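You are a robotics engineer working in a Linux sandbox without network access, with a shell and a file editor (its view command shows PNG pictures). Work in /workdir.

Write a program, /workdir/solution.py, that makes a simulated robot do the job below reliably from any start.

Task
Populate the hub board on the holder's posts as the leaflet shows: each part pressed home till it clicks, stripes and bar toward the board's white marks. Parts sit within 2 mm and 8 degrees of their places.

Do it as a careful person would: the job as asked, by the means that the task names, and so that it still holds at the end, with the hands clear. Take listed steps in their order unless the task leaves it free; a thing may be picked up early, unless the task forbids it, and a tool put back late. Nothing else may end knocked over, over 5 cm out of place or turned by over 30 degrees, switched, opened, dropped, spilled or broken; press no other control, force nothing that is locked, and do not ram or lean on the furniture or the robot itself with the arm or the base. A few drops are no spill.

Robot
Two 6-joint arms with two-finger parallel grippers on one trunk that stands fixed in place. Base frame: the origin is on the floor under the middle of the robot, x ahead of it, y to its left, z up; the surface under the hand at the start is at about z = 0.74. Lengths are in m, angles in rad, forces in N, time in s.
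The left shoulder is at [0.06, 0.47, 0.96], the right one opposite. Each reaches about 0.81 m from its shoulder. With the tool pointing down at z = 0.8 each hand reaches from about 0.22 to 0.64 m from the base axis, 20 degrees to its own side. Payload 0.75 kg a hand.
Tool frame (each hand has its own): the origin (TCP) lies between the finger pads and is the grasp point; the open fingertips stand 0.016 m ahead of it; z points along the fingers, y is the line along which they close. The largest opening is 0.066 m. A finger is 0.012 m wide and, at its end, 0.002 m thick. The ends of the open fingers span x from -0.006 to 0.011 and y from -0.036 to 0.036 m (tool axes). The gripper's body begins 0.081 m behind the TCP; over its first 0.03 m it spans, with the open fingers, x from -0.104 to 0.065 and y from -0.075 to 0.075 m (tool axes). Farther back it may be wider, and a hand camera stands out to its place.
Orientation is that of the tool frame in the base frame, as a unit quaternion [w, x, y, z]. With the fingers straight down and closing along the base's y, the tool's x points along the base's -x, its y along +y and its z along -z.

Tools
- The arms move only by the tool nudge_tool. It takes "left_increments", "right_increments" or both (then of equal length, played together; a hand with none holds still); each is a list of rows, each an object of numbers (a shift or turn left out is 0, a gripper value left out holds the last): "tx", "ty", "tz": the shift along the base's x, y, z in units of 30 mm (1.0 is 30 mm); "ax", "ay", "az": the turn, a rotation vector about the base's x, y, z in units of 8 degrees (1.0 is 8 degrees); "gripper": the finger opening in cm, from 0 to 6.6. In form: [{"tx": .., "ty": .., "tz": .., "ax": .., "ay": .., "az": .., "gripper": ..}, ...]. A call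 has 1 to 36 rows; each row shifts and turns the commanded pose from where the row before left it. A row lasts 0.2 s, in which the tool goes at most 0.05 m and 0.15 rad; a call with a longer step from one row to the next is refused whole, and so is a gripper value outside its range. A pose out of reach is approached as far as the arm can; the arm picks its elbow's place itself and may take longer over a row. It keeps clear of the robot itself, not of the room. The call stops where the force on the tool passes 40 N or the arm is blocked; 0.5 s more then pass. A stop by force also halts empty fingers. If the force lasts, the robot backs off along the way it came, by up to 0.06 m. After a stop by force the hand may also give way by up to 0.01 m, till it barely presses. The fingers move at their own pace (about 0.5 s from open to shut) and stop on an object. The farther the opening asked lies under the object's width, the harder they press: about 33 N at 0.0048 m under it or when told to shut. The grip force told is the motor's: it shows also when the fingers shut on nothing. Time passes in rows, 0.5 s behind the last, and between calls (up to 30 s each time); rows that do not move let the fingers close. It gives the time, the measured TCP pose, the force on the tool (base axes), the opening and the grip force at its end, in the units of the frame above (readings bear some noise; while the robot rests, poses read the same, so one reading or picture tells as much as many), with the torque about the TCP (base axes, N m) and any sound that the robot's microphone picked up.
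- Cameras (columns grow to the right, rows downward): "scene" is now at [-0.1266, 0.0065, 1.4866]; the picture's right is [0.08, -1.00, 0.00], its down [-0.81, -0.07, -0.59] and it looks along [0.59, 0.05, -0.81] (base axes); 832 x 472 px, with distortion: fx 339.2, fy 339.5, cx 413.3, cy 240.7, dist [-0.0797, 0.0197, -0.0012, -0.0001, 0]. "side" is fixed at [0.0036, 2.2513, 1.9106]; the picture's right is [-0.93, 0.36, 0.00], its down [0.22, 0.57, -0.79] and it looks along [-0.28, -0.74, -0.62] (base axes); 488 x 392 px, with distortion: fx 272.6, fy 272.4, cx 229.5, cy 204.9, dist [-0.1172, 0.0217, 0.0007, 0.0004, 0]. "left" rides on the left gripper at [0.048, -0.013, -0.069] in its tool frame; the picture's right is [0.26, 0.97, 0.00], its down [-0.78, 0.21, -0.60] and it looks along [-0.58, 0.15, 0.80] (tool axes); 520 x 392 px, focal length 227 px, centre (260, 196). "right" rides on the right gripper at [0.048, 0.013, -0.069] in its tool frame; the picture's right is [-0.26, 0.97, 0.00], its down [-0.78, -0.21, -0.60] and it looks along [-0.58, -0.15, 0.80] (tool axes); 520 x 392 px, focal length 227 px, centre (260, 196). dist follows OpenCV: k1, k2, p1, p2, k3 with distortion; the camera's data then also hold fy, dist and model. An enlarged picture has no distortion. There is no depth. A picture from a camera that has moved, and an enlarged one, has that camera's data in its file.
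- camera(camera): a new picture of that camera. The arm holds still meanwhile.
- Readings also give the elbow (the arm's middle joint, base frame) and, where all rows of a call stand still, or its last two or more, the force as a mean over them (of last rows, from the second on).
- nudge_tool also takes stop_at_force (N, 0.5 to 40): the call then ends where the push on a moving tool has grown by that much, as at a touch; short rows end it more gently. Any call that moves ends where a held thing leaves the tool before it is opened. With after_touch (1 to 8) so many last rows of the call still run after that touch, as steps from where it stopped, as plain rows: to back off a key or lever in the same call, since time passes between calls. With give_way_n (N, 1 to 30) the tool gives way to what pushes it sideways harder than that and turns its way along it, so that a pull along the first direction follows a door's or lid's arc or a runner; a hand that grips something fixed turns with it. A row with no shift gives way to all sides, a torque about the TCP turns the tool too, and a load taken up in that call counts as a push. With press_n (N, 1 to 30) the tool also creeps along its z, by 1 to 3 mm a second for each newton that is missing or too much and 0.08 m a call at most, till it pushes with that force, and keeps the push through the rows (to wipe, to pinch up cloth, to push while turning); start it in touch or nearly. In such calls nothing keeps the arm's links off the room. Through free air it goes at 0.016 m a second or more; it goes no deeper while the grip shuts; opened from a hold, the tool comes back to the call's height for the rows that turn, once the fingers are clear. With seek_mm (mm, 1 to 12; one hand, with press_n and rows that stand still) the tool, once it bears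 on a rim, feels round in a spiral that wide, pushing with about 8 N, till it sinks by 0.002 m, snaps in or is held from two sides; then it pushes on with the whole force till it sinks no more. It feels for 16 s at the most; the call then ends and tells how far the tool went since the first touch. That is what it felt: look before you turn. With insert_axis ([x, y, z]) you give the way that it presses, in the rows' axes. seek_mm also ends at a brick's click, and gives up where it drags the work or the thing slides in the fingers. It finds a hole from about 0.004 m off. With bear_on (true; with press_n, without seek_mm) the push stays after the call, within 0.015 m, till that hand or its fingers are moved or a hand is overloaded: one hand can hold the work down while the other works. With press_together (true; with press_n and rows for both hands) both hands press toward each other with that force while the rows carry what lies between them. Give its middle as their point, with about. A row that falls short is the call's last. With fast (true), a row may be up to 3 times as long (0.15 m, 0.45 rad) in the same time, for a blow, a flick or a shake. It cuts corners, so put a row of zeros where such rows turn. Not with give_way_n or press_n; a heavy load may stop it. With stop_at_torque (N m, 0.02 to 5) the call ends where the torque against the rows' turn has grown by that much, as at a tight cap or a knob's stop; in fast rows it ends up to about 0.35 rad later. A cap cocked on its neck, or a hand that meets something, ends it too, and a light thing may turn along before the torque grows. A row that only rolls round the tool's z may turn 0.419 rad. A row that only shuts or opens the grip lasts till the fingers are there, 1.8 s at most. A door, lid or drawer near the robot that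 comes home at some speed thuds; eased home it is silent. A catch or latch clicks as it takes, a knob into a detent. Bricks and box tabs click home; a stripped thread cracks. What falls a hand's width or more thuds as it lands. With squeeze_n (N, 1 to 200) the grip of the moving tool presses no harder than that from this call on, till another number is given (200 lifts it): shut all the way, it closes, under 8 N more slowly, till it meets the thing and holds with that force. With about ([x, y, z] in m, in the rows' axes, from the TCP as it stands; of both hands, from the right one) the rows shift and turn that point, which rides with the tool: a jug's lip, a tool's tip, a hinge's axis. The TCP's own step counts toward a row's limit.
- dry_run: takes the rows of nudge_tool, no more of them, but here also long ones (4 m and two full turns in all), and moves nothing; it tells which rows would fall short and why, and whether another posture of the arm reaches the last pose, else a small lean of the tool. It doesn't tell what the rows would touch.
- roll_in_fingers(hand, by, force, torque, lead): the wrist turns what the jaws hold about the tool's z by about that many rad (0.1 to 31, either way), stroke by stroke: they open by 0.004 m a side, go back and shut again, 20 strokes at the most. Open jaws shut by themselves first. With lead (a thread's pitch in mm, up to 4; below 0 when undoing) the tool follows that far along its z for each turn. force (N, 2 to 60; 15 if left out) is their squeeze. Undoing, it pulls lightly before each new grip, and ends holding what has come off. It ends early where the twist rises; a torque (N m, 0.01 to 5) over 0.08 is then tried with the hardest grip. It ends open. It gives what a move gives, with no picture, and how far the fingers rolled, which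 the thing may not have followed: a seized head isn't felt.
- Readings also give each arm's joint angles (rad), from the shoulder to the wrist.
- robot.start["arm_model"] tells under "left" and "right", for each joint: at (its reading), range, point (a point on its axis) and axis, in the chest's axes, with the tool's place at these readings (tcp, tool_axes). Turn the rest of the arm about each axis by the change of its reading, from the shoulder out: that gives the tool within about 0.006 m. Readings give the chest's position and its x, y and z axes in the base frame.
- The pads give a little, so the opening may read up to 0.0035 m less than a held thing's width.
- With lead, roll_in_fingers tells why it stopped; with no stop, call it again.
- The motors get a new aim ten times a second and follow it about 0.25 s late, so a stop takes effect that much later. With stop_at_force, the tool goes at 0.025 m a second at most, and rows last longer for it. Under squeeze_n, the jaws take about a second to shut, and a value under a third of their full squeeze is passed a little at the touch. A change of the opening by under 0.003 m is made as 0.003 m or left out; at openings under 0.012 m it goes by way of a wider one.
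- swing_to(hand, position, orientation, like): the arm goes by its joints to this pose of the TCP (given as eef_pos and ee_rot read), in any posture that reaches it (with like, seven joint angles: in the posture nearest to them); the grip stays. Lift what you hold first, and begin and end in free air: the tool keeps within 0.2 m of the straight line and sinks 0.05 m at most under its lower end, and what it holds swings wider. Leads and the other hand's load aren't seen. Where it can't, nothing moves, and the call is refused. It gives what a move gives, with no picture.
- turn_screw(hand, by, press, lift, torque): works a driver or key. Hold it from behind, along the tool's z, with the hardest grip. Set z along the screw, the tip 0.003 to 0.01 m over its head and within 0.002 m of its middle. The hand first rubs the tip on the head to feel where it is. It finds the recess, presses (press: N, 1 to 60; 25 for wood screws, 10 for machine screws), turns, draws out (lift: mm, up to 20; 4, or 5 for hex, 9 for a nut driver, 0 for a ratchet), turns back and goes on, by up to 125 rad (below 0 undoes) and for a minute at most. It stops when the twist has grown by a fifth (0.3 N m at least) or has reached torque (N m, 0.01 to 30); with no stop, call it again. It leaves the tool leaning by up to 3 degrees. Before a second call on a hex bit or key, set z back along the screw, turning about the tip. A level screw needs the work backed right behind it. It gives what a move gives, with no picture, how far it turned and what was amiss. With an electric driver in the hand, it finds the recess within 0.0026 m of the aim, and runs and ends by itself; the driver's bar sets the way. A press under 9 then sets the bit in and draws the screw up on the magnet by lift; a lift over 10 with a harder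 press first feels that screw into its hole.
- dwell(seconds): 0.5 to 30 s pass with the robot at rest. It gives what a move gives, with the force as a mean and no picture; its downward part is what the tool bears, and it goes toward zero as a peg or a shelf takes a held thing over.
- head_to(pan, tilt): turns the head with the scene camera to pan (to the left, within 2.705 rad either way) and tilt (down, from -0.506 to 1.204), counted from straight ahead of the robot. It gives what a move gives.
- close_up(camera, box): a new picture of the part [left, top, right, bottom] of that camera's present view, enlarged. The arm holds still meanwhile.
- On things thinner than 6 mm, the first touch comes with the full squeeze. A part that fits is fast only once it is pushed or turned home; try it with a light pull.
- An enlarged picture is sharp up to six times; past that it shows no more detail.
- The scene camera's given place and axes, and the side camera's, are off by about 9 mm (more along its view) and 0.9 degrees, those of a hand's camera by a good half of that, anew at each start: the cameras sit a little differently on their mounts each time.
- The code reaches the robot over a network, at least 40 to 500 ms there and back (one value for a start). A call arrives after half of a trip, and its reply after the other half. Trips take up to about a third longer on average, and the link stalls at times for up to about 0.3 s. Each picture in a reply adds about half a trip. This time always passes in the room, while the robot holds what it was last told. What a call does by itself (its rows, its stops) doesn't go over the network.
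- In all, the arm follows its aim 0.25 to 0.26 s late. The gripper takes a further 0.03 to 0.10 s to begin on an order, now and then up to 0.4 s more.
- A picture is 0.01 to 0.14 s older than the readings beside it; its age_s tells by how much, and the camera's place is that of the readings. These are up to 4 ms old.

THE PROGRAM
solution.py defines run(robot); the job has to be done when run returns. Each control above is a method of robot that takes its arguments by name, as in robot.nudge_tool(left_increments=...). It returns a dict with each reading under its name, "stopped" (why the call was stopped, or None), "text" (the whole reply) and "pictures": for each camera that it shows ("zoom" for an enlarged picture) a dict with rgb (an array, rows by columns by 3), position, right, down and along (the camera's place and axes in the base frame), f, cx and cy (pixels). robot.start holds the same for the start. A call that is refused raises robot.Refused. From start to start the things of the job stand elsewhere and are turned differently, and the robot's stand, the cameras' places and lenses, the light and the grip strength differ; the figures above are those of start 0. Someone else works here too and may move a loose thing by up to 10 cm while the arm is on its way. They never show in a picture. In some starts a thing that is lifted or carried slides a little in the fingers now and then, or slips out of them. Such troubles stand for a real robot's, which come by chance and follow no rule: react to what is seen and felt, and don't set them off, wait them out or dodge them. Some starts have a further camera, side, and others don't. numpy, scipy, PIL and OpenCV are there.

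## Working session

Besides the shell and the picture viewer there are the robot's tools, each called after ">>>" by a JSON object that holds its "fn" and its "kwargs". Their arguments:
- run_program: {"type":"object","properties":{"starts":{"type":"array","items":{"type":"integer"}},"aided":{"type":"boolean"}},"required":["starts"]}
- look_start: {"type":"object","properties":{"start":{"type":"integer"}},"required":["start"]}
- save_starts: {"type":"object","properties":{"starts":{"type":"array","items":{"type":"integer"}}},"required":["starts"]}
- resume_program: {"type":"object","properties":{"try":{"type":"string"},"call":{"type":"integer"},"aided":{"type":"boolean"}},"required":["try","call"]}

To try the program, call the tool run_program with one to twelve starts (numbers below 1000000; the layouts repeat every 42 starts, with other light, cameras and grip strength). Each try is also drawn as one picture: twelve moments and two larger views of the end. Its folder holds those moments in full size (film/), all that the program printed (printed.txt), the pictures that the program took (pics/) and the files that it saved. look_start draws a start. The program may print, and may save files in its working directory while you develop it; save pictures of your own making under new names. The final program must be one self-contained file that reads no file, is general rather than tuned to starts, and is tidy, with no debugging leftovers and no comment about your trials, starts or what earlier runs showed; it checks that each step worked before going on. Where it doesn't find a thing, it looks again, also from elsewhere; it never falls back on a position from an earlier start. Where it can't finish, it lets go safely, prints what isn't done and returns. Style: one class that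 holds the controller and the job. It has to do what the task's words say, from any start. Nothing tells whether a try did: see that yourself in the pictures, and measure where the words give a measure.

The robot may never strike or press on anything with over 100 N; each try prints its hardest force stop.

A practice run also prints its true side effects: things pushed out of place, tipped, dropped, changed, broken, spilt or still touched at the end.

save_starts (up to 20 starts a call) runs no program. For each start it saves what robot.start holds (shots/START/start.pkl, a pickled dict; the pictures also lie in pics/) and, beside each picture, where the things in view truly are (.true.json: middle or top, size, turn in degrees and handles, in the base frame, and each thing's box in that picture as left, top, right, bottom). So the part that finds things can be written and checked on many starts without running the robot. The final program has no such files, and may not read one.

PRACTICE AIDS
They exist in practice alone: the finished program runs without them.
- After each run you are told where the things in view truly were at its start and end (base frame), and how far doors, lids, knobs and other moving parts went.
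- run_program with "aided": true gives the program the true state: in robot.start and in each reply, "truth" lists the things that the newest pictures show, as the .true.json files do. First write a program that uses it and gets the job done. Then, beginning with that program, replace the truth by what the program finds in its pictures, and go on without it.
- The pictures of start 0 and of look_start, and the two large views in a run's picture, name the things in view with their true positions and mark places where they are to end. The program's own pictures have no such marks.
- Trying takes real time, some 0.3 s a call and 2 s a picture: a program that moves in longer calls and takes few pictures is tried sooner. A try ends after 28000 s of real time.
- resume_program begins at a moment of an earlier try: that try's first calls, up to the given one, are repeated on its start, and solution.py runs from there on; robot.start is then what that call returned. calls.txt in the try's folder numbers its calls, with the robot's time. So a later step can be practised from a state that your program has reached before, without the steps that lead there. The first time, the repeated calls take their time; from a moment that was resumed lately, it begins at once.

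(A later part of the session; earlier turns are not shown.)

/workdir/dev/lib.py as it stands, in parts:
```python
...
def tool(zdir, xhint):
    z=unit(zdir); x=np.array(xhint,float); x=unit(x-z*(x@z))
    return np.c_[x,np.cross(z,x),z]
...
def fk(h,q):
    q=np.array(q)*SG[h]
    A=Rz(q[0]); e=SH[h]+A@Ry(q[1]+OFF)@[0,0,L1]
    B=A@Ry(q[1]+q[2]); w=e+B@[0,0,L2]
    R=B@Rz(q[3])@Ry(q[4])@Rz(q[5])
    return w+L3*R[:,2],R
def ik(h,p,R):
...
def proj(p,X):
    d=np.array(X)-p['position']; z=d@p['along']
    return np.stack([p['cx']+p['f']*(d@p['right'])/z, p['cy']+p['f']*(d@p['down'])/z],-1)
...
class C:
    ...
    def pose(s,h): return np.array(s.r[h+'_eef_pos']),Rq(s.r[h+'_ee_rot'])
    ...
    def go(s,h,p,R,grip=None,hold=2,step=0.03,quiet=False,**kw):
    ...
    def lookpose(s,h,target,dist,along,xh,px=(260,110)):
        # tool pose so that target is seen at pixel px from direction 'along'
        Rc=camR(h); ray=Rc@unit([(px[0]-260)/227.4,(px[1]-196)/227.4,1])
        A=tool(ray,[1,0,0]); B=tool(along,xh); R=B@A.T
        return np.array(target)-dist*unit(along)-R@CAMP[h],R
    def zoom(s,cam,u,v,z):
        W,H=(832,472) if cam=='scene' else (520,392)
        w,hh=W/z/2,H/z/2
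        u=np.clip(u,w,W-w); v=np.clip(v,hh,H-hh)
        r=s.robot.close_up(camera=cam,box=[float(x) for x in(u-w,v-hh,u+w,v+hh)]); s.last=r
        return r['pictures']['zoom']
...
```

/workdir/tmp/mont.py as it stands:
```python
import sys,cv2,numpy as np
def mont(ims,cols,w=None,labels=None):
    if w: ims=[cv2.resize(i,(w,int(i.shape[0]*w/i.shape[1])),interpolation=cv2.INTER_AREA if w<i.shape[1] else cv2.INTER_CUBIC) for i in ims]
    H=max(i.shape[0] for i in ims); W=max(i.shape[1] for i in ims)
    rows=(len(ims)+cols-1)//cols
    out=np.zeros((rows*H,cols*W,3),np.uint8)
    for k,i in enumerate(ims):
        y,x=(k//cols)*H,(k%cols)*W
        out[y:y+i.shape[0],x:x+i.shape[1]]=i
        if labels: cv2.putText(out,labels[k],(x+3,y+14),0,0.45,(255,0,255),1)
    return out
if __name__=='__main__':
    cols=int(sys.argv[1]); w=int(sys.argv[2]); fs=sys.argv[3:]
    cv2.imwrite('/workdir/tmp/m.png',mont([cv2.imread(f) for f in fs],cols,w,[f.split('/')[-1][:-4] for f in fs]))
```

```bash
cd /workdir; python3 - <<'EOF'
import sys; sys.path.insert(0,'dev'); sys.path.insert(0,'tmp')
from lib import *; from mont import mont
ims=[];L=[]
for s in range(2,22):
    d=pickle.load(open(f'shots/{s}/start.pkl','rb')); p=d['pictures']['scene']
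    u,v=proj(p,[0.52,0,0.76]); k=p['f']/340
    M=np.array([[1/k,0,195-u/k],[0,1/k,115-v/k]])
    ims.append(cv2.warpAffine(p['rgb'][:,:,::-1],M,(390,230))); L.append(str(s))
cv2.imwrite('tmp/m.png',mont(ims,4,None,L))
EOF
cat > solution.py <<'EOF'
import sys; sys.path.insert(0,'/workdir/dev')
from lib import *
def run(robot):
    c=C(robot); T=robot.start['truth']; log=[]
    D=tool([0,0,-1],[-1,0,0])
    c.go('left',[0.35,0.43,1.0],D)
    # leaflet
    h='right'
    p,R=c.lookpose(h,[0.66,-0.08,0.80],0.17,[0.85,0.0,-0.5],[0,0,-1],px=(260,90))
    c.go(h,p,R); c.pic(h)
    for u,v in((260,90),(330,90),(190,90),(260,160),(330,160),(190,160)): c.zoom(h,u,v,4.5)
    # gripper from the scene camera
    sc=c.pic('scene'); u,v=proj(sc,c.pose(h)[0]-0.06*R[:,2]); c.zoom('scene',u,v,4)
    def view(h,X,az,el,dist=0.13,z=6):
        al=[np.cos(az)*np.cos(el),np.sin(az)*np.cos(el),-np.sin(el)]
        p,R=c.lookpose(h,X,dist,al,[-np.cos(az),-np.sin(az),-0.01],px=(260,100))
        print('tip z',p[2]+0.016*R[2,2],'tool z',R[:,2])
        if p[2]+0.016*R[2,2]<0.785: print('low'); return
        if not c.go(h,p,R): return
        pic=c.pic(h); u,v=proj(pic,X); c.zoom(h,u,v,z); log.append((h,X,c.last['truth']))
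    c.go(h,[0.35,-0.15,0.95],D)
    seen=set()
    for t in T:
        X=t['centre']
        if t['name'] in seen or 'board' in t['name'] or X[1]>0.0: continue
        seen.add(t['name']); print(t['name'])
        a0=np.arctan2(X[1]+.47,X[0]-.06)
        for az in (a0-0.9,a0+0.9): view(h,X,az,1.1,0.16)
    c.go(h,[0.35,-0.35,1.0],D)
    h='left'
    for t in T:
        X=t['centre']
        if t['name'] in seen or 'board' in t['name'] or X[1]<0.0: continue
        seen.add(t['name']); print(t['name'])
        a0=np.arctan2(X[1]-.47,X[0]-.06)
        for az in (a0-0.9,a0+0.9): view(h,X,az,1.1,0.16)
    pickle.dump(log,open('log.pkl','wb'))
EOF
```

```text
(no output)
```

View /workdir/tmp/m.png

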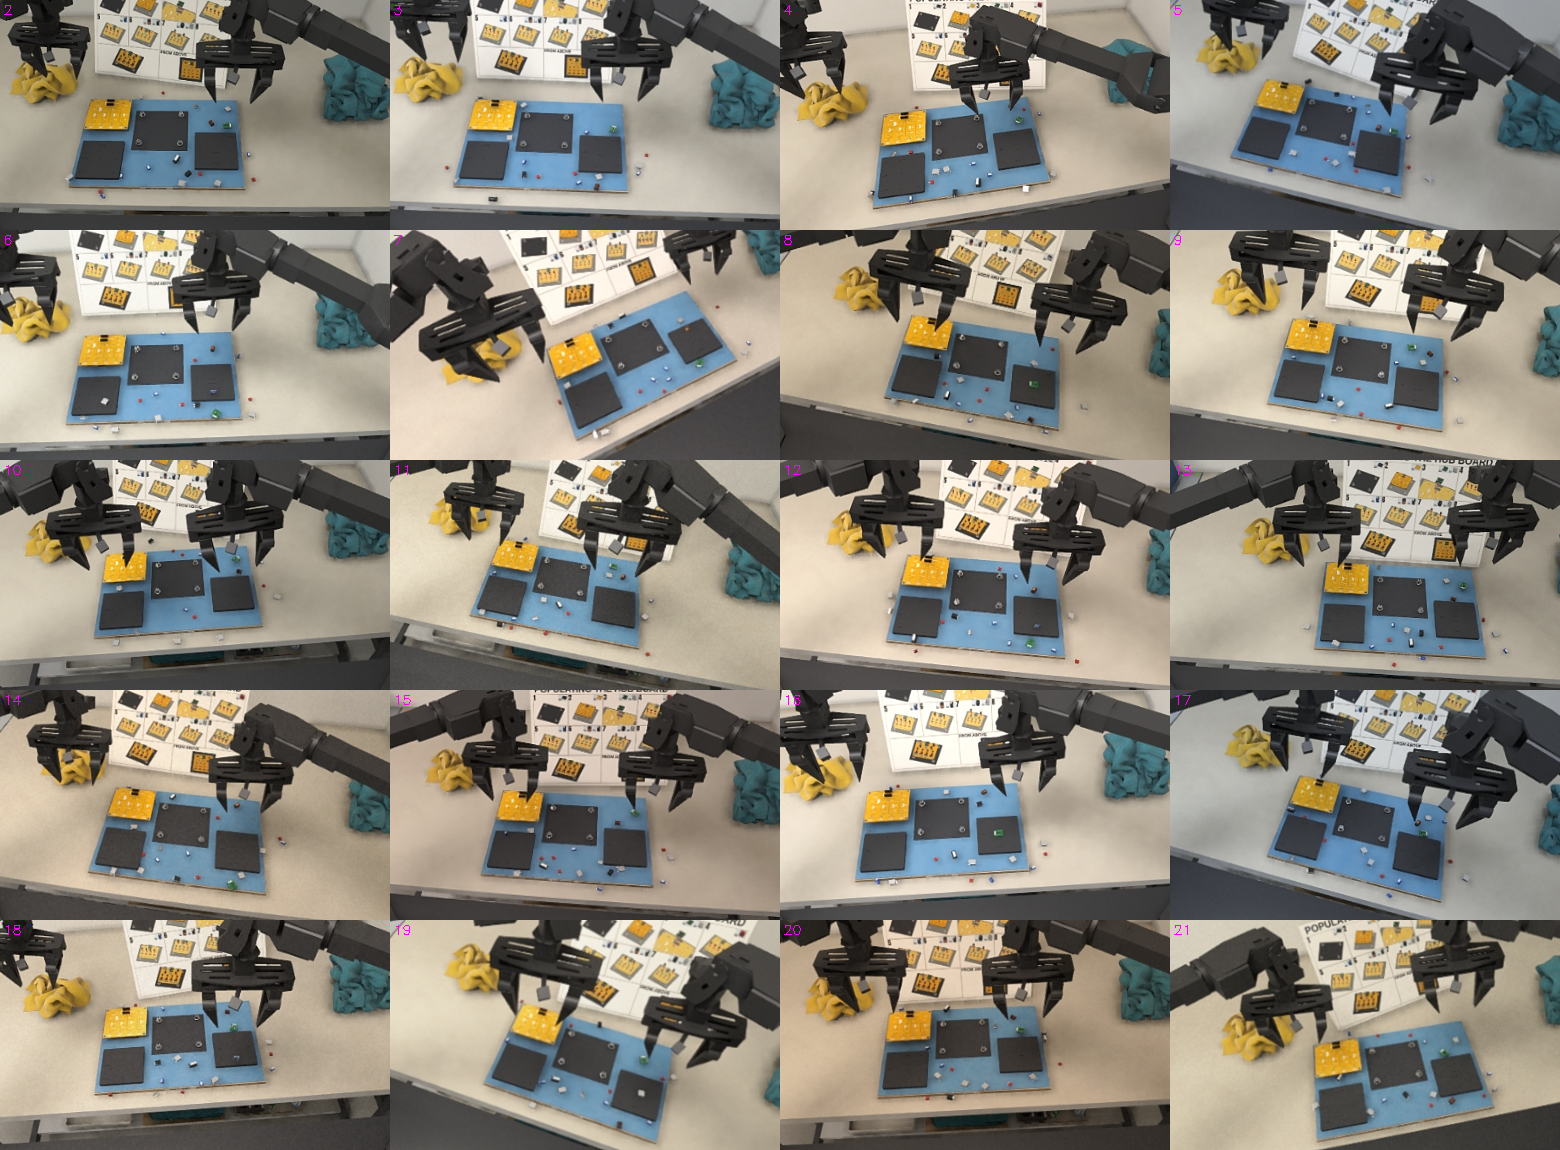

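>>> {"fn": "run_program", "kwargs": {"starts": [0], "aided": true}}

```text
start 0: the program ran to its end; ended at 100 s after 67 calls; force stops 0; side effects: none; picture: runs/007_start0/film.png
truly, at the start (base frame, m): large hub board middle [0.516, 0.145, 0.769], turned -90.0 degrees; upright usb socket middle [0.322, 0.211, 0.753], turned -118.0 degrees; small capacitor middle [0.329, -0.122, 0.754], turned 101.0 degrees; square usb socket middle [0.297, 0.115, 0.755], turned -147.0 degrees; box fuse middle [0.344, 0.031, 0.752], turned -138.0 degrees; small capacitor middle [0.536, -0.104, 0.754], turned -45.0 degrees; large capacitor middle [0.326, -0.052, 0.756], turned 38.0 degrees; upright usb socket middle [0.32, -0.006, 0.753], turned 173.0 degrees; tall crystal middle [0.322, -0.084, 0.752], turned -12.0 degrees; small capacitor middle [0.308, 0.068, 0.754], turned 59.0 degrees; upright usb socket middle [0.477, -0.134, 0.753], turned -34.0 degrees; power jack middle [0.358, 0.077, 0.755], turned 143.0 degrees; chip module middle [0.259, -0.167, 0.746], turned 103.0 degrees; small capacitor middle [0.52, -0.248, 0.744], turned -148.0 degrees; box fuse middle [0.441, 0.141, 0.752], turned -164.0 degrees; choke coil middle [0.549, -0.161, 0.756], turned 37.0 degrees
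truly, at the end (base frame, m): large hub board middle [0.516, 0.145, 0.769], turned -90.0 degrees; upright usb socket middle [0.322, 0.211, 0.753], turned -118.0 degrees; small capacitor middle [0.329, -0.122, 0.754], turned 101.0 degrees; square usb socket middle [0.297, 0.115, 0.755], turned -147.0 degrees; box fuse middle [0.344, 0.031, 0.752], turned -138.0 degrees; small capacitor middle [0.536, -0.104, 0.754], turned -45.0 degrees; large capacitor middle [0.326, -0.052, 0.756], turned 38.0 degrees; upright usb socket middle [0.32, -0.006, 0.753], turned 173.0 degrees; small capacitor middle [0.308, 0.068, 0.754], turned 59.0 degrees; upright usb socket middle [0.477, -0.134, 0.753], turned -34.0 degrees; box fuse middle [0.444, -0.233, 0.744], turned -1.0 degrees; power jack middle [0.358, 0.077, 0.755], turned 143.0 degrees; chip module middle [0.259, -0.167, 0.746], turned 103.0 degrees; small capacitor middle [0.52, -0.248, 0.744], turned -148.0 degrees; box fuse middle [0.441, 0.141, 0.752], turned -164.0 degrees; choke coil middle [0.549, -0.161, 0.756], turned 37.0 degrees
900578141 tool z [-0.143   0.1923 -0.9709]
right t 37.1 p [ 0.3288 -0.0153  0.8417] err mm [-3.1 -3.7  2.7] deg [-0.8  1.5 -0.1] F [-8.3, -10.8, 1.7] gap 0.0659 0.1  
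tall crystal
tip z 0.8224802900578141 tool z [ 0.2271  0.0764 -0.9709]
right t 42.1 p [ 0.3098 -0.0988  0.8337] err mm [-3.2 -5.2 -4.3] deg [-0.6  0.3  0.1] F [6.0, 10.4, -3.5] gap 0.0659 0.1  
tip z 0.8224802900578141 tool z [-0.126   0.2038 -0.9709]
right t 46.8 p [ 0.3299 -0.0955  0.8413] err mm [-3.5 -4.9  3.3] deg [-0.3  1.6  0.1] F [-7.1, -6.9, 0.3] gap 0.0659 0.1  
chip module
tip z 0.8164802900578141 tool z [ 0.2259  0.0799 -0.9709]
right t 51.7 p [ 0.2499 -0.1802  0.8336] err mm [-0.2 -3.5  1.6] deg [-0.2 -0.1  0.3] F [4.3, 7.7, -4.1] gap 0.0659 0.0  
tip z 0.8164802900578141 tool z [-0.1291  0.2018 -0.9709]
right t 56.4 p [ 0.2681 -0.1783  0.8373] err mm [-2.4 -4.9  5.3] deg [-0.3  1.5  0.2] F [-5.3, -5.9, 1.7] gap 0.0659 0.1  
choke coil
tip z 0.8264802900578141 tool z [ 0.2387 -0.0206 -0.9709]
right t 62.0 p [ 0.533  -0.1689  0.8441] err mm [-3.9 -2.7  2.1] deg [0.1 0.  0.5] F [-10.8, -7.5, 0.1] gap 0.0659 0.1  
tip z 0.8264802900578141 tool z [-0.0341  0.2371 -0.9709]
right t 66.7 p [ 0.5546 -0.1749  0.8429] err mm [-2.2 -3.3  0.9] deg [0.1 1.9 0.2] F [-12.4, -5.6, -0.1] gap 0.0659 0.1  
right t 70.8 p [ 0.3517 -0.3493  1.0044] err mm [1.7 0.7 4.4] deg [0.6 0.1 0.5] F [7.5, 4.8, -0.1] gap 0.0659 0.1  
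square usb socket
tip z 0.8254802900578141 tool z [-0.1276 -0.2028 -0.9709]
left t 74.9 p [0.3055 0.1252 0.8425] err mm [-2.9  3.7  1.5] deg [ 0.4  1.6 -0.1] F [-5.3, 6.6, 1.3] gap 0.0659 0.1  
tip z 0.8254802900578141 tool z [ 0.2265 -0.0782 -0.9709]
left t 79.6 p [0.287  0.1265 0.8373] err mm [-1.1  1.8 -3.7] deg [0.7 0.2 0.1] F [4.8, -8.2, -4.9] gap 0.0659 0.1  
box fuse
tip z 0.8224802900578141 tool z [-0.1305 -0.2009 -0.9709]
left t 84.5 p [0.3526 0.0399 0.8369] err mm [-2.9  2.6 -1.1] deg [ 0.3  1.3 -0.4] F [-5.6, 7.0, 0.9] gap 0.0659 0.1  
tip z 0.8224802900578141 tool z [ 0.2253 -0.0814 -0.9709]
left t 89.3 p [0.3324 0.0443 0.8278] err mm [ -2.8   3.5 -10.2] deg [ 1.3  0.2 -0.2] F [5.3, -11.4, -3.7] gap 0.0659 0.0  
power jack
tip z 0.8254802900578141 tool z [-0.1152 -0.2101 -0.9709]
left t 93.9 p [0.3652 0.0855 0.8407] err mm [-3.8  1.3 -0.3] deg [ 0.3  1.5 -0.2] F [-4.6, 3.8, 1.7] gap 0.0659 0.0  
tip z 0.8254802900578141 tool z [ 0.2308 -0.0644 -0.9709]
left t 98.6 p [0.3453 0.0876 0.8321] err mm [-3.2  1.5 -8.9] deg [ 1.   0.3 -0.2] F [6.4, -10.2, -3.8] gap 0.0659 0.2
```

```bash
cd /workdir; ls runs/007_start0/pics | grep zoom.png | tr '\n' ' '; python3 tmp/mont.py 3 520 $(ls runs/007_start0/pics/*zoom.png | head -7);  cp tmp/m.png tmp/m1.png; python3 - <<'EOF'
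import sys,glob; sys.path.insert(0,'tmp')
from mont import *
fs=sorted(glob.glob('runs/007_start0/pics/*zoom.png'))[7:]
ims=[cv2.imread(f) for f in fs]; print(ims[0].shape)
H,W=ims[0].shape[:2]
cv2.imwrite('tmp/m.png',mont([i[H//2-230:H//2+230,W//2-230:W//2+230] for i in ims],5,310,[f[-12:-4] for f in fs]))
EOF
```

```text
005_zoom.png 006_zoom.png 007_zoom.png 008_zoom.png 009_zoom.png 010_zoom.png 012_zoom.png 017_zoom.png 020_zoom.png 024_zoom.png 028_zoom.png 031_zoom.png 035_zoom.png 039_zoom.png 042_zoom.png 046_zoom.png 050_zoom.png 054_zoom.png 057_zoom.png 063_zoom.png 066_zoom.png 070_zoom.png 074_zoom.png 077_zoom.png 081_zoom.png (392, 520, 3)
```

View /workdir/tmp/m1.png

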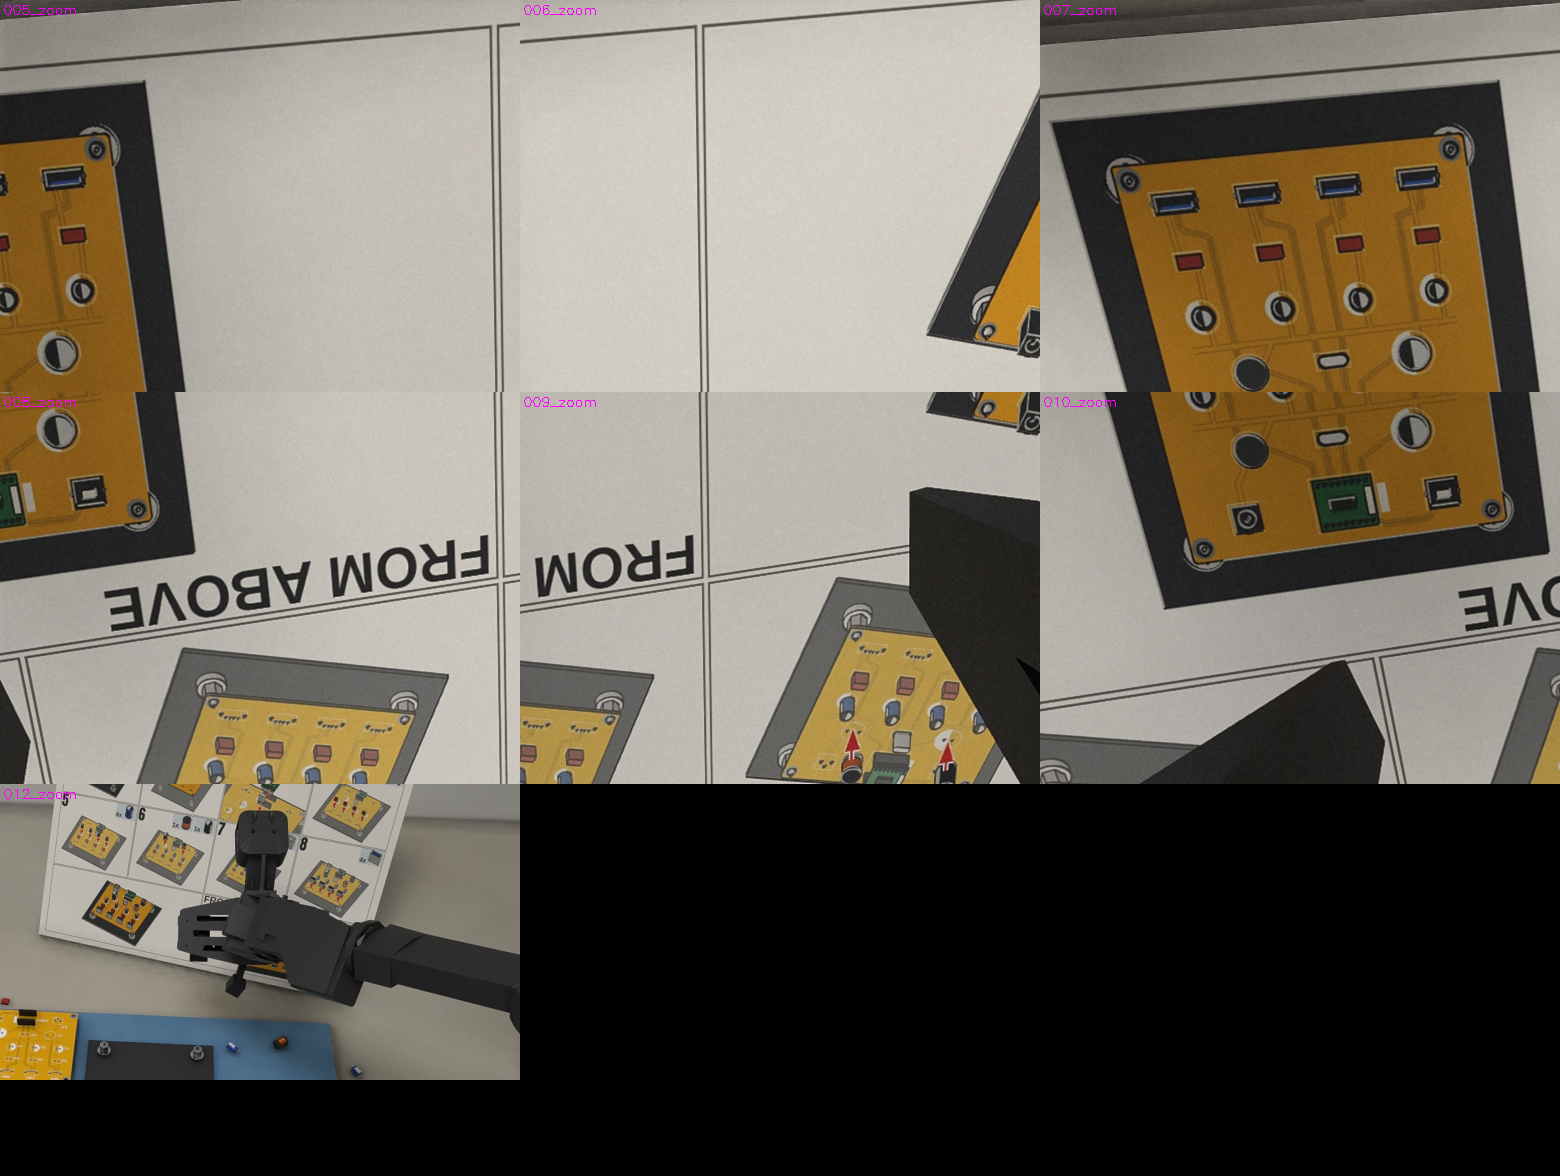

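View /workdir/tmp/m.png

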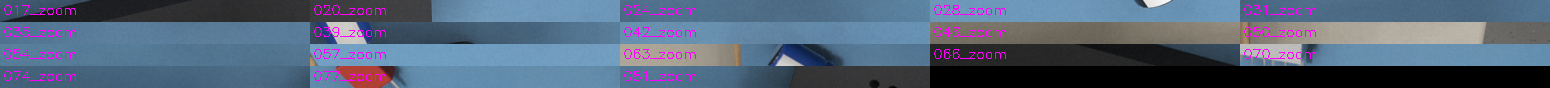

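```bash
cd /workdir; python3 tmp/mont.py 4 400 $(ls runs/007_start0/pics/*zoom.png | tail -n +8)
```

```text
(no output)
```

View /workdir/tmp/m.png

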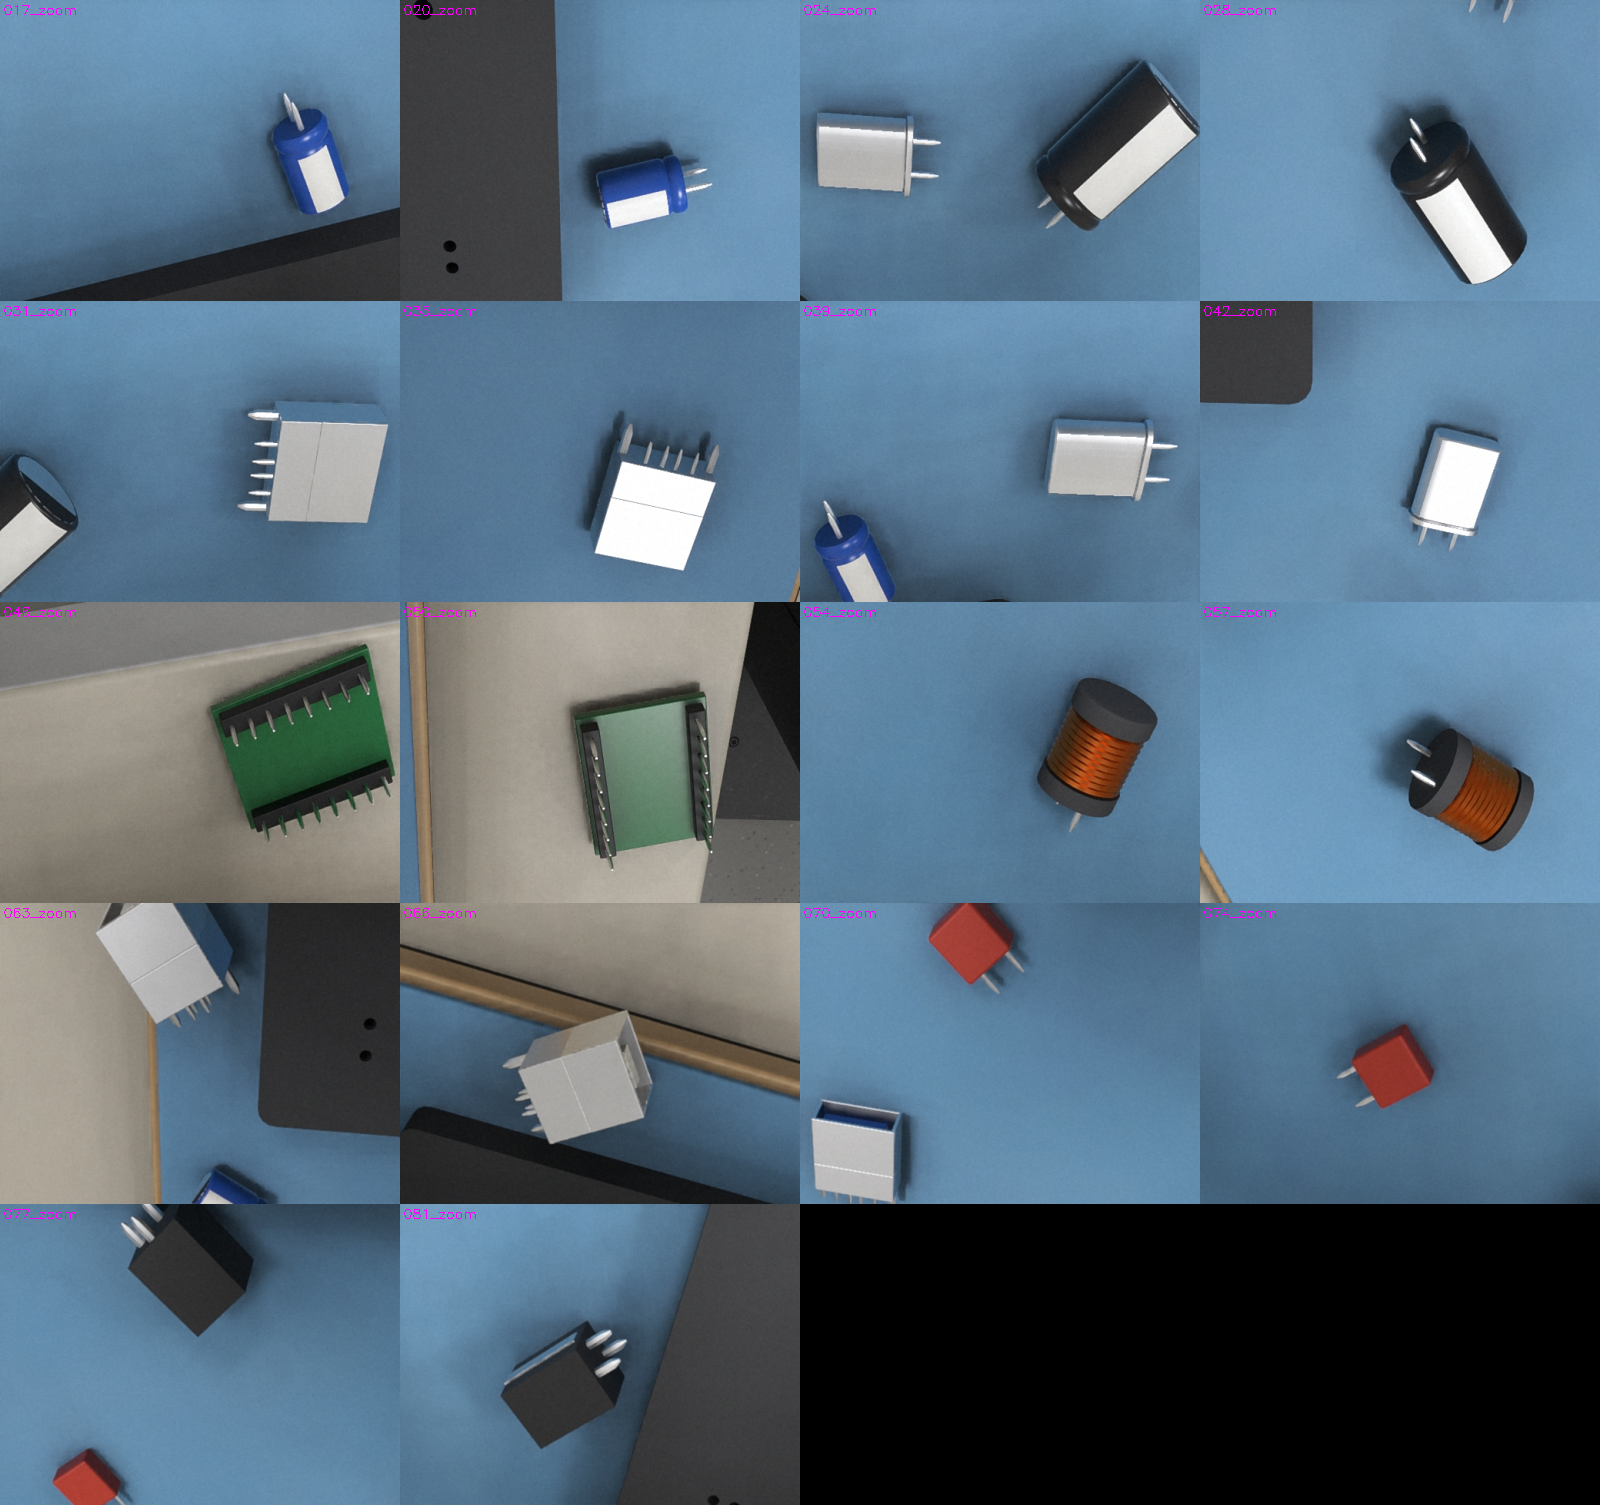

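```bash
cd /workdir; cat > solution.py <<'EOF'
import sys; sys.path.insert(0,'/workdir/dev')
from lib import *
def run(robot):
    c=C(robot); log={}
    D=tool([0,0,-1],[-1,0,0])
    c.go('right',[0.35,-0.35,1.0],D)
    def grid(h,name,X,dist,al,xh,half,z=5):
        p,R=c.lookpose(h,X,dist,al,xh,px=(260,85))
        c.go(h,p,R,grip=6.6); pic=c.pic(h); u,v=proj(pic,X); L=[pic]
        L.append(c.zoom(h,u,v,2))
        for dv in(-1,0,1):
            for du in(-1,0,1): L.append(c.zoom(h,u+du*80,v+dv*60,z))
        log[name]=L
    grid('left','board',[0.516,0.145,0.766],0.2,[0,0,-1],[-0.8,0.6,0],0.07)
    grid('left','foamL',[0.366,0.145,0.76],0.22,[0,0,-1],[-0.8,0.6,0],0.07)
    grid('left','holder',[0.471,-0.005,0.76],0.24,[0,0,-1],[-0.7,0.7,0],0.07)
    # small steps
    h='left'; p=np.array([0.42,0.05,0.83]); R=tool([0.5,-0.3,-1],[-1,0,0]); c.go(h,p,R)
    robot.dwell(seconds=1)
    for ax in range(3):
        print('axis',ax)
        for d in [1,1,1,1,1,1,1,1,-1,-1,-1,-1,-1,-1,-1,-1,-1,-1,-1,-1,-1,-1,-1,-1]:
            p=p+np.eye(3)[ax]*d*0.002; c.go(h,p,R,hold=1)
    c.go('left',[0.35,0.35,1.0],D)
    grid('right','foamR',[0.40,-0.155,0.76],0.22,[0,0,-1],[-0.8,-0.6,0],0.07)
    pickle.dump(log,open('log.pkl','wb'))
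EOF
```

```text
(no output)
```

>>> {"fn": "run_program", "kwargs": {"starts": [0]}}

```text
start 0: the program ran to its end; ended at 117 s after 122 calls; force stops 0; side effects: none; picture: runs/008_start0/film.png
truly, at the start (base frame, m): large hub board middle [0.516, 0.145, 0.769], turned -90.0 degrees; upright usb socket middle [0.322, 0.211, 0.753], turned -118.0 degrees; small capacitor middle [0.329, -0.122, 0.754], turned 101.0 degrees; square usb socket middle [0.297, 0.115, 0.755], turned -147.0 degrees; box fuse middle [0.344, 0.031, 0.752], turned -138.0 degrees; small capacitor middle [0.536, -0.104, 0.754], turned -45.0 degrees; large capacitor middle [0.326, -0.052, 0.756], turned 38.0 degrees; upright usb socket middle [0.32, -0.006, 0.753], turned 173.0 degrees; tall crystal middle [0.322, -0.084, 0.752], turned -12.0 degrees; small capacitor middle [0.308, 0.068, 0.754], turned 59.0 degrees; upright usb socket middle [0.477, -0.134, 0.753], turned -34.0 degrees; power jack middle [0.358, 0.077, 0.755], turned 143.0 degrees; chip module middle [0.259, -0.167, 0.746], turned 103.0 degrees; small capacitor middle [0.52, -0.248, 0.744], turned -148.0 degrees; box fuse middle [0.441, 0.141, 0.752], turned -164.0 degrees; choke coil middle [0.549, -0.161, 0.756], turned 37.0 degrees
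truly, at the end (base frame, m): large hub board middle [0.516, 0.145, 0.769], turned -90.0 degrees; upright usb socket middle [0.322, 0.211, 0.753], turned -118.0 degrees; small capacitor middle [0.329, -0.122, 0.754], turned 101.0 degrees; box fuse middle [0.609, 0.183, 0.742], turned -11.0 degrees; square usb socket middle [0.297, 0.115, 0.755], turned -147.0 degrees; box fuse middle [0.344, 0.031, 0.752], turned -138.0 degrees; small capacitor middle [0.536, -0.104, 0.754], turned -45.0 degrees; large capacitor middle [0.326, -0.052, 0.756], turned 38.0 degrees; upright usb socket middle [0.32, -0.006, 0.753], turned 173.0 degrees; tall crystal middle [0.322, -0.084, 0.752], turned -12.0 degrees; small capacitor middle [0.308, 0.068, 0.754], turned 59.0 degrees; upright usb socket middle [0.477, -0.134, 0.753], turned -34.0 degrees; box fuse middle [0.444, -0.233, 0.744], turned -1.0 degrees; power jack middle [0.358, 0.077, 0.755], turned 143.0 degrees; chip module middle [0.259, -0.167, 0.746], turned 103.0 degrees; small capacitor middle [0.52, -0.248, 0.744], turned -148.0 degrees
-2.9] gap 0.0659 0.1  
left t 84.8 p [0.4012 0.0411 0.8295] err mm [ -2.8   7.1 -12.5] deg [1.2 0.4 0.2] F [-1.7, 1.9, -3.6] gap 0.0659 0.0  
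left t 86.0 p [0.4008 0.0411 0.8297] err mm [ -3.2   7.1 -14.3] deg [1.4 0.6 0.3] F [-0.7, 0.7, -5.3] gap 0.0659 0.0  
left t 87.1 p [0.4005 0.0415 0.8298] err mm [ -3.5   7.5 -16.2] deg [1.4 0.7 0.3] F [0.0, -0.6, -5.7] gap 0.0659 0.1  
left t 88.3 p [0.4007 0.0412 0.8302] err mm [ -3.3   7.2 -13.8] deg [1.4 0.7 0.3] F [0.0, 0.4, -4.1] gap 0.0659 0.0  
left t 89.4 p [0.401  0.041  0.8307] err mm [ -3.    7.  -11.3] deg [1.4 0.6 0.3] F [-0.2, 1.6, -1.9] gap 0.0659 0.0  
left t 90.6 p [0.4016 0.0401 0.8317] err mm [-2.4  6.1 -8.3] deg [1.1 0.4 0.2] F [-0.1, 1.8, -0.8] gap 0.0659 0.2  
left t 91.8 p [0.4023 0.0389 0.8324] err mm [-1.7  4.9 -5.6] deg [0.7 0.2 0.2] F [0.6, -2.0, 0.4] gap 0.0659 0.2  
left t 93.0 p [0.4025 0.0385 0.8327] err mm [-1.5  4.5 -3.3] deg [0.6 0.1 0.2] F [0.0, 1.6, 1.6] gap 0.0659 0.0  
left t 94.1 p [0.403  0.0378 0.8331] err mm [-1.   3.8 -0.9] deg [ 0.4 -0.1  0.2] F [0.7, 0.5, 2.7] gap 0.0659 0.0  
left t 95.3 p [0.4036 0.037  0.8335] err mm [-0.4  3.   1.5] deg [ 0.  -0.3  0.3] F [0.7, 0.6, 3.4] gap 0.0659 0.2  
left t 96.4 p [0.4033 0.0366 0.8317] err mm [-0.7  2.6  1.7] deg [ 0.2 -0.3  0.2] F [-0.3, 1.1, 3.7] gap 0.0659 0.1  
left t 97.5 p [0.4036 0.0367 0.8301] err mm [-0.4  2.7  2.1] deg [ 0.  -0.3  0.2] F [-0.2, 0.5, 3.5] gap 0.0659 0.0  
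left t 98.7 p [0.4039 0.0363 0.828 ] err mm [-0.1  2.3  2. ] deg [ 0.  -0.3  0.2] F [0.5, -0.7, 3.6] gap 0.0659 0.0  
left t 99.8 p [0.4041 0.0362 0.8268] err mm [0.1 2.2 2.8] deg [-0.1 -0.3  0.2] F [1.7, -1.3, 3.6] gap 0.0659 0.1  
left t 101.0 p [0.4041 0.0362 0.8246] err mm [0.1 2.2 2.6] deg [-0.1 -0.3  0.2] F [0.6, -0.1, 3.5] gap 0.0659 0.0  
left t 102.1 p [0.4041 0.0362 0.8231] err mm [0.1 2.2 3.1] deg [-0.1 -0.3  0.2] F [0.7, -0.2, 3.7] gap 0.0659 0.0  
left t 103.3 p [0.4038 0.0363 0.8208] err mm [-0.2  2.3  2.8] deg [-0.2 -0.4  0.1] F [0.7, -0.6, 3.1] gap 0.0659 0.1  
left t 104.4 p [0.4033 0.0369 0.8181] err mm [-0.7  2.9  2.1] deg [ 0.2 -0.3  0.2] F [-0.3, 0.5, 4.1] gap 0.0659 0.2  
left t 105.6 p [0.4035 0.0366 0.8159] err mm [-0.5  2.6  1.9] deg [ 0.  -0.3  0.2] F [-0.4, 0.1, 3.3] gap 0.0659 0.0  
left t 109.4 p [0.3473 0.3508 0.9966] err mm [-2.7  0.8 -3.4] deg [ 0.1  0.9 -0.2] F [0.5, -1.1, -5.6] gap 0.0659 0.0  
right t 112.3 p [ 0.4315 -0.145   0.9036] err mm [-2.1 -2.8  0.7] deg [ 0.5  0.5 -0.3] F [-11.5, -8.8, -1.5] gap 0.0659 0.0
```

```bash
cd /workdir; cut -c1-120 runs/008_start0/printed.txt | sed 's/gap.*//' | awk 'NR<33 || NR>54'
```

```text
right t 2.9 p [ 0.3506 -0.3493  1.0029] err mm [0.6 0.7 2.9] deg [ 0.2  0.6 -0.2] F [9.0, 4.1, 3.2] 
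UNREACHABLE left [0.5496 0.1322 0.8889]
left t 9.5 p [0.3992 0.1352 0.9035] err mm [-0.4  3.   0.6] deg [-0.2  0.1  0.4] F [-8.9, 8.2, -1.3] 
UNREACHABLE left [ 0.5024 -0.0224  0.9229]
left t 20.9 p [0.4205 0.0537 0.8298] err mm [ 0.5  3.7 -0.2] deg [ 0.3 -0.2  0.3] F [2.0, -3.5, 1.6] 
axis 0
left t 23.8 p [0.4202 0.0538 0.8293] err mm [-1.8  3.8 -0.7] deg [ 0.1 -0.1  0.3] F [-1.7, 2.5, 1.3] 
left t 24.9 p [0.4199 0.0537 0.8292] err mm [-4.1  3.7 -0.8] deg [ 0.3 -0.1  0.1] F [-4.1, 6.2, 3.0] 
left t 26.1 p [0.4222 0.0535 0.8288] err mm [-3.8  3.5 -1.2] deg [ 0.3 -0.1 -0. ] F [-5.5, 6.9, 1.0] 
left t 27.2 p [0.4241 0.0538 0.8282] err mm [-3.9  3.8 -1.8] deg [0.3 0.  0. ] F [-5.7, 8.2, 1.7] 
left t 28.4 p [0.4258 0.0528 0.8289] err mm [-4.2  2.8 -1.1] deg [0.2 0.  0. ] F [-6.5, 7.4, 0.7] 
left t 29.5 p [0.4274 0.0526 0.8292] err mm [-4.6  2.6 -0.8] deg [0.2 0.  0. ] F [-6.8, 7.8, 1.7] 
left t 30.7 p [0.4298 0.0526 0.8288] err mm [-4.2  2.6 -1.2] deg [ 0.2  0.  -0.1] F [-7.3, 6.9, 1.0] 
left t 31.8 p [0.4312 0.0529 0.8287] err mm [-4.8  2.9 -1.3] deg [0.2 0.  0. ] F [-5.7, 7.8, 2.3] 
left t 33.0 p [0.4314 0.0528 0.8286] err mm [-2.6  2.8 -1.4] deg [0.2 0.  0. ] F [-1.9, 3.3, 1.5] 
left t 34.1 p [0.4316 0.053  0.8286] err mm [-0.4  3.  -1.4] deg [ 0.1 -0.1  0.3] F [2.3, -0.8, 1.9] 
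left t 35.2 p [0.4297 0.0524 0.8277] err mm [-0.3  2.4 -2.3] deg [ 0.2 -0.1  0.3] F [3.4, -4.5, 0.4] 
left t 36.4 p [0.428  0.0533 0.8259] err mm [ 0.   3.3 -4.1] deg [0.4 0.1 0.3] F [4.0, -5.7, 0.5] 
left t 37.5 p [0.4253 0.0537 0.8238] err mm [-0.7  3.7 -6.2] deg [0.6 0.2 0.2] F [4.4, -6.4, 0.1] 
left t 38.7 p [0.4227 0.0549 0.8214] err mm [-1.3  4.9 -8.6] deg [0.8 0.3 0.2] F [5.3, -6.1, -3.1] 
left t 39.8 p [0.4213 0.0558 0.8201] err mm [-0.7  5.8 -9.9] deg [0.9 0.5 0.4] F [5.7, -7.4, -3.1] 
left t 41.0 p [0.4186 0.0549 0.819 ] err mm [ -1.4   4.9 -11. ] deg [1.  0.5 0.4] F [5.3, -8.6, -4.2] 
left t 42.1 p [0.4165 0.0555 0.8177] err mm [ -1.5   5.5 -12.3] deg [1.1 0.5 0.1] F [6.2, -9.0, -5.7] 
left t 43.3 p [0.4145 0.0551 0.8182] err mm [ -1.5   5.1 -11.8] deg [1.1 0.5 0.1] F [7.3, -9.3, -5.7] 
left t 44.4 p [0.4133 0.0555 0.8178] err mm [ -0.7   5.5 -12.2] deg [1.2 0.6 0.3] F [7.2, -9.8, -4.8] 
left t 45.5 p [0.4107 0.0561 0.8176] err mm [ -1.3   6.1 -12.4] deg [1.2 0.6 0.3] F [7.3, -9.8, -5.1] 
left t 46.7 p [0.409  0.0563 0.8181] err mm [ -1.    6.3 -11.9] deg [1.2 0.6 0.3] F [7.9, -10.9, -5.2] 
left t 47.8 p [0.4071 0.056  0.8189] err mm [ -0.9   6.  -11.1] deg [1.2 0.5 0.3] F [6.8, -9.5, -5.5] 
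left t 49.0 p [0.4052 0.056  0.8184] err mm [ -0.8   6.  -11.6] deg [1.1 0.6 0.4] F [7.6, -10.1, -4.9] 
left t 50.2 p [0.4029 0.0555 0.8183] err mm [ -1.1   5.5 -11.7] deg [1.2 0.5 0.3] F [6.5, -9.8, -5.0] 
axis 1
left t 51.4 p [0.4018 0.0569 0.818 ] err mm [ -2.2   4.9 -12. ] deg [1.2 0.5 0.2] F [6.5, -10.2, -4.4] 
left t 78.0 p [0.4021 0.0398 0.8287] err mm [-1.9  5.8 -1.3] deg [ 0.4 -0.2 -0. ] F [-4.9, 8.8, 1.1] 
axis 2
left t 79.1 p [0.4021 0.0397 0.829 ] err mm [-1.9  5.7 -3. ] deg [ 0.4 -0.1  0.3] F [-4.9, 6.7, 0.6] 
left t 80.2 p [0.4018 0.04   0.8288] err mm [-2.2  6.  -5.2] deg [0.6 0.1 0.3] F [-3.6, 6.1, 0.1] 
left t 81.3 p [0.4018 0.04   0.8292] err mm [-2.2  6.  -6.8] deg [0.7 0.2 0.3] F [-3.5, 6.4, -0.6] 
left t 82.5 p [0.4016 0.0402 0.8292] err mm [-2.4  6.2 -8.8] deg [0.8 0.2 0.4] F [-2.2, 4.6, -1.8] 
left t 83.7 p [0.4015 0.0407 0.8293] err mm [ -2.5   6.7 -10.7] deg [1.  0.3 0.3] F [-1.0, 2.9, -2.9] 
left t 84.8 p [0.4012 0.0411 0.8295] err mm [ -2.8   7.1 -12.5] deg [1.2 0.4 0.2] F [-1.7, 1.9, -3.6] 
left t 86.0 p [0.4008 0.0411 0.8297] err mm [ -3.2   7.1 -14.3] deg [1.4 0.6 0.3] F [-0.7, 0.7, -5.3] 
left t 87.1 p [0.4005 0.0415 0.8298] err mm [ -3.5   7.5 -16.2] deg [1.4 0.7 0.3] F [0.0, -0.6, -5.7] 
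left t 88.3 p [0.4007 0.0412 0.8302] err mm [ -3.3   7.2 -13.8] deg [1.4 0.7 0.3] F [0.0, 0.4, -4.1] 
left t 89.4 p [0.401  0.041  0.8307] err mm [ -3.    7.  -11.3] deg [1.4 0.6 0.3] F [-0.2, 1.6, -1.9] 
left t 90.6 p [0.4016 0.0401 0.8317] err mm [-2.4  6.1 -8.3] deg [1.1 0.4 0.2] F [-0.1, 1.8, -0.8] 
left t 91.8 p [0.4023 0.0389 0.8324] err mm [-1.7  4.9 -5.6] deg [0.7 0.2 0.2] F [0.6, -2.0, 0.4] 
left t 93.0 p [0.4025 0.0385 0.8327] err mm [-1.5  4.5 -3.3] deg [0.6 0.1 0.2] F [0.0, 1.6, 1.6] 
left t 94.1 p [0.403  0.0378 0.8331] err mm [-1.   3.8 -0.9] deg [ 0.4 -0.1  0.2] F [0.7, 0.5, 2.7] 
left t 95.3 p [0.4036 0.037  0.8335] err mm [-0.4  3.   1.5] deg [ 0.  -0.3  0.3] F [0.7, 0.6, 3.4] 
left t 96.4 p [0.4033 0.0366 0.8317] err mm [-0.7  2.6  1.7] deg [ 0.2 -0.3  0.2] F [-0.3, 1.1, 3.7] 
left t 97.5 p [0.4036 0.0367 0.8301] err mm [-0.4  2.7  2.1] deg [ 0.  -0.3  0.2] F [-0.2, 0.5, 3.5] 
left t 98.7 p [0.4039 0.0363 0.828 ] err mm [-0.1  2.3  2. ] deg [ 0.  -0.3  0.2] F [0.5, -0.7, 3.6] 
left t 99.8 p [0.4041 0.0362 0.8268] err mm [0.1 2.2 2.8] deg [-0.1 -0.3  0.2] F [1.7, -1.3, 3.6] 
left t 101.0 p [0.4041 0.0362 0.8246] err mm [0.1 2.2 2.6] deg [-0.1 -0.3  0.2] F [0.6, -0.1, 3.5] 
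left t 102.1 p [0.4041 0.0362 0.8231] err mm [0.1 2.2 3.1] deg [-0.1 -0.3  0.2] F [0.7, -0.2, 3.7] 
left t 103.3 p [0.4038 0.0363 0.8208] err mm [-0.2  2.3  2.8] deg [-0.2 -0.4  0.1] F [0.7, -0.6, 3.1] 
left t 104.4 p [0.4033 0.0369 0.8181] err mm [-0.7  2.9  2.1] deg [ 0.2 -0.3  0.2] F [-0.3, 0.5, 4.1] 
left t 105.6 p [0.4035 0.0366 0.8159] err mm [-0.5  2.6  1.9] deg [ 0.  -0.3  0.2] F [-0.4, 0.1, 3.3] 
left t 109.4 p [0.3473 0.3508 0.9966] err mm [-2.7  0.8 -3.4] deg [ 0.1  0.9 -0.2] F [0.5, -1.1, -5.6] 
right t 112.3 p [ 0.4315 -0.145   0.9036] err mm [-2.1 -2.8  0.7] deg [ 0.5  0.5 -0.3] F [-11.5, -8.8, -1.5] 
```

```bash
cd /workdir; cat > solution.py <<'EOF'
import sys; sys.path.insert(0,'/workdir/dev')
from lib import *
def run(robot):
    c=C(robot); log={}
    D=tool([0,0,-1],[-1,0,0])
    c.go('right',[0.35,-0.35,1.0],D)
    def grid(h,name,X,dist,al,xh,z=5):
        p,R=c.lookpose(h,X,dist,al,xh,px=(260,85))
        c.go(h,p,R,grip=6.6); pic=c.pic(h); u,v=proj(pic,X); L=[pic]
        L.append(c.zoom(h,u,v,2))
        for dv in(-1,0,1):
            for du in(-1,0,1): L.append(c.zoom(h,u+du*80,v+dv*60,z))
        log[name]=L
        return p,R
    grid('left','holder',[0.471,-0.005,0.76],0.22,[0.3,-0.3,-1],[-0.7,0.7,0])
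    p,R=grid('left','board',[0.516,0.145,0.766],0.17,[0.25,-0.2,-1],[-0.8,0.6,0])
    h='left'; q=ik(h,p,R); S=[]
    for j,st in enumerate([0.003,0.004,0.008,0.008,0.008,0.01]):
        for d in [1]*6+[-1]*10+[1]*4:
            q=q+np.eye(6)[j]*d*st; c.go(h,*fk(h,q),hold=1,quiet=True)
            r=c.r; z=c.zoom(h,260,85,2)
            S.append(dict(j=j,qc=q.copy(),r={k:v for k,v in r.items() if k.startswith('left')},pic=z))
    log['steps']=S
    pickle.dump(log,open('log.pkl','wb'))
EOF
```

```text
(no output)
```

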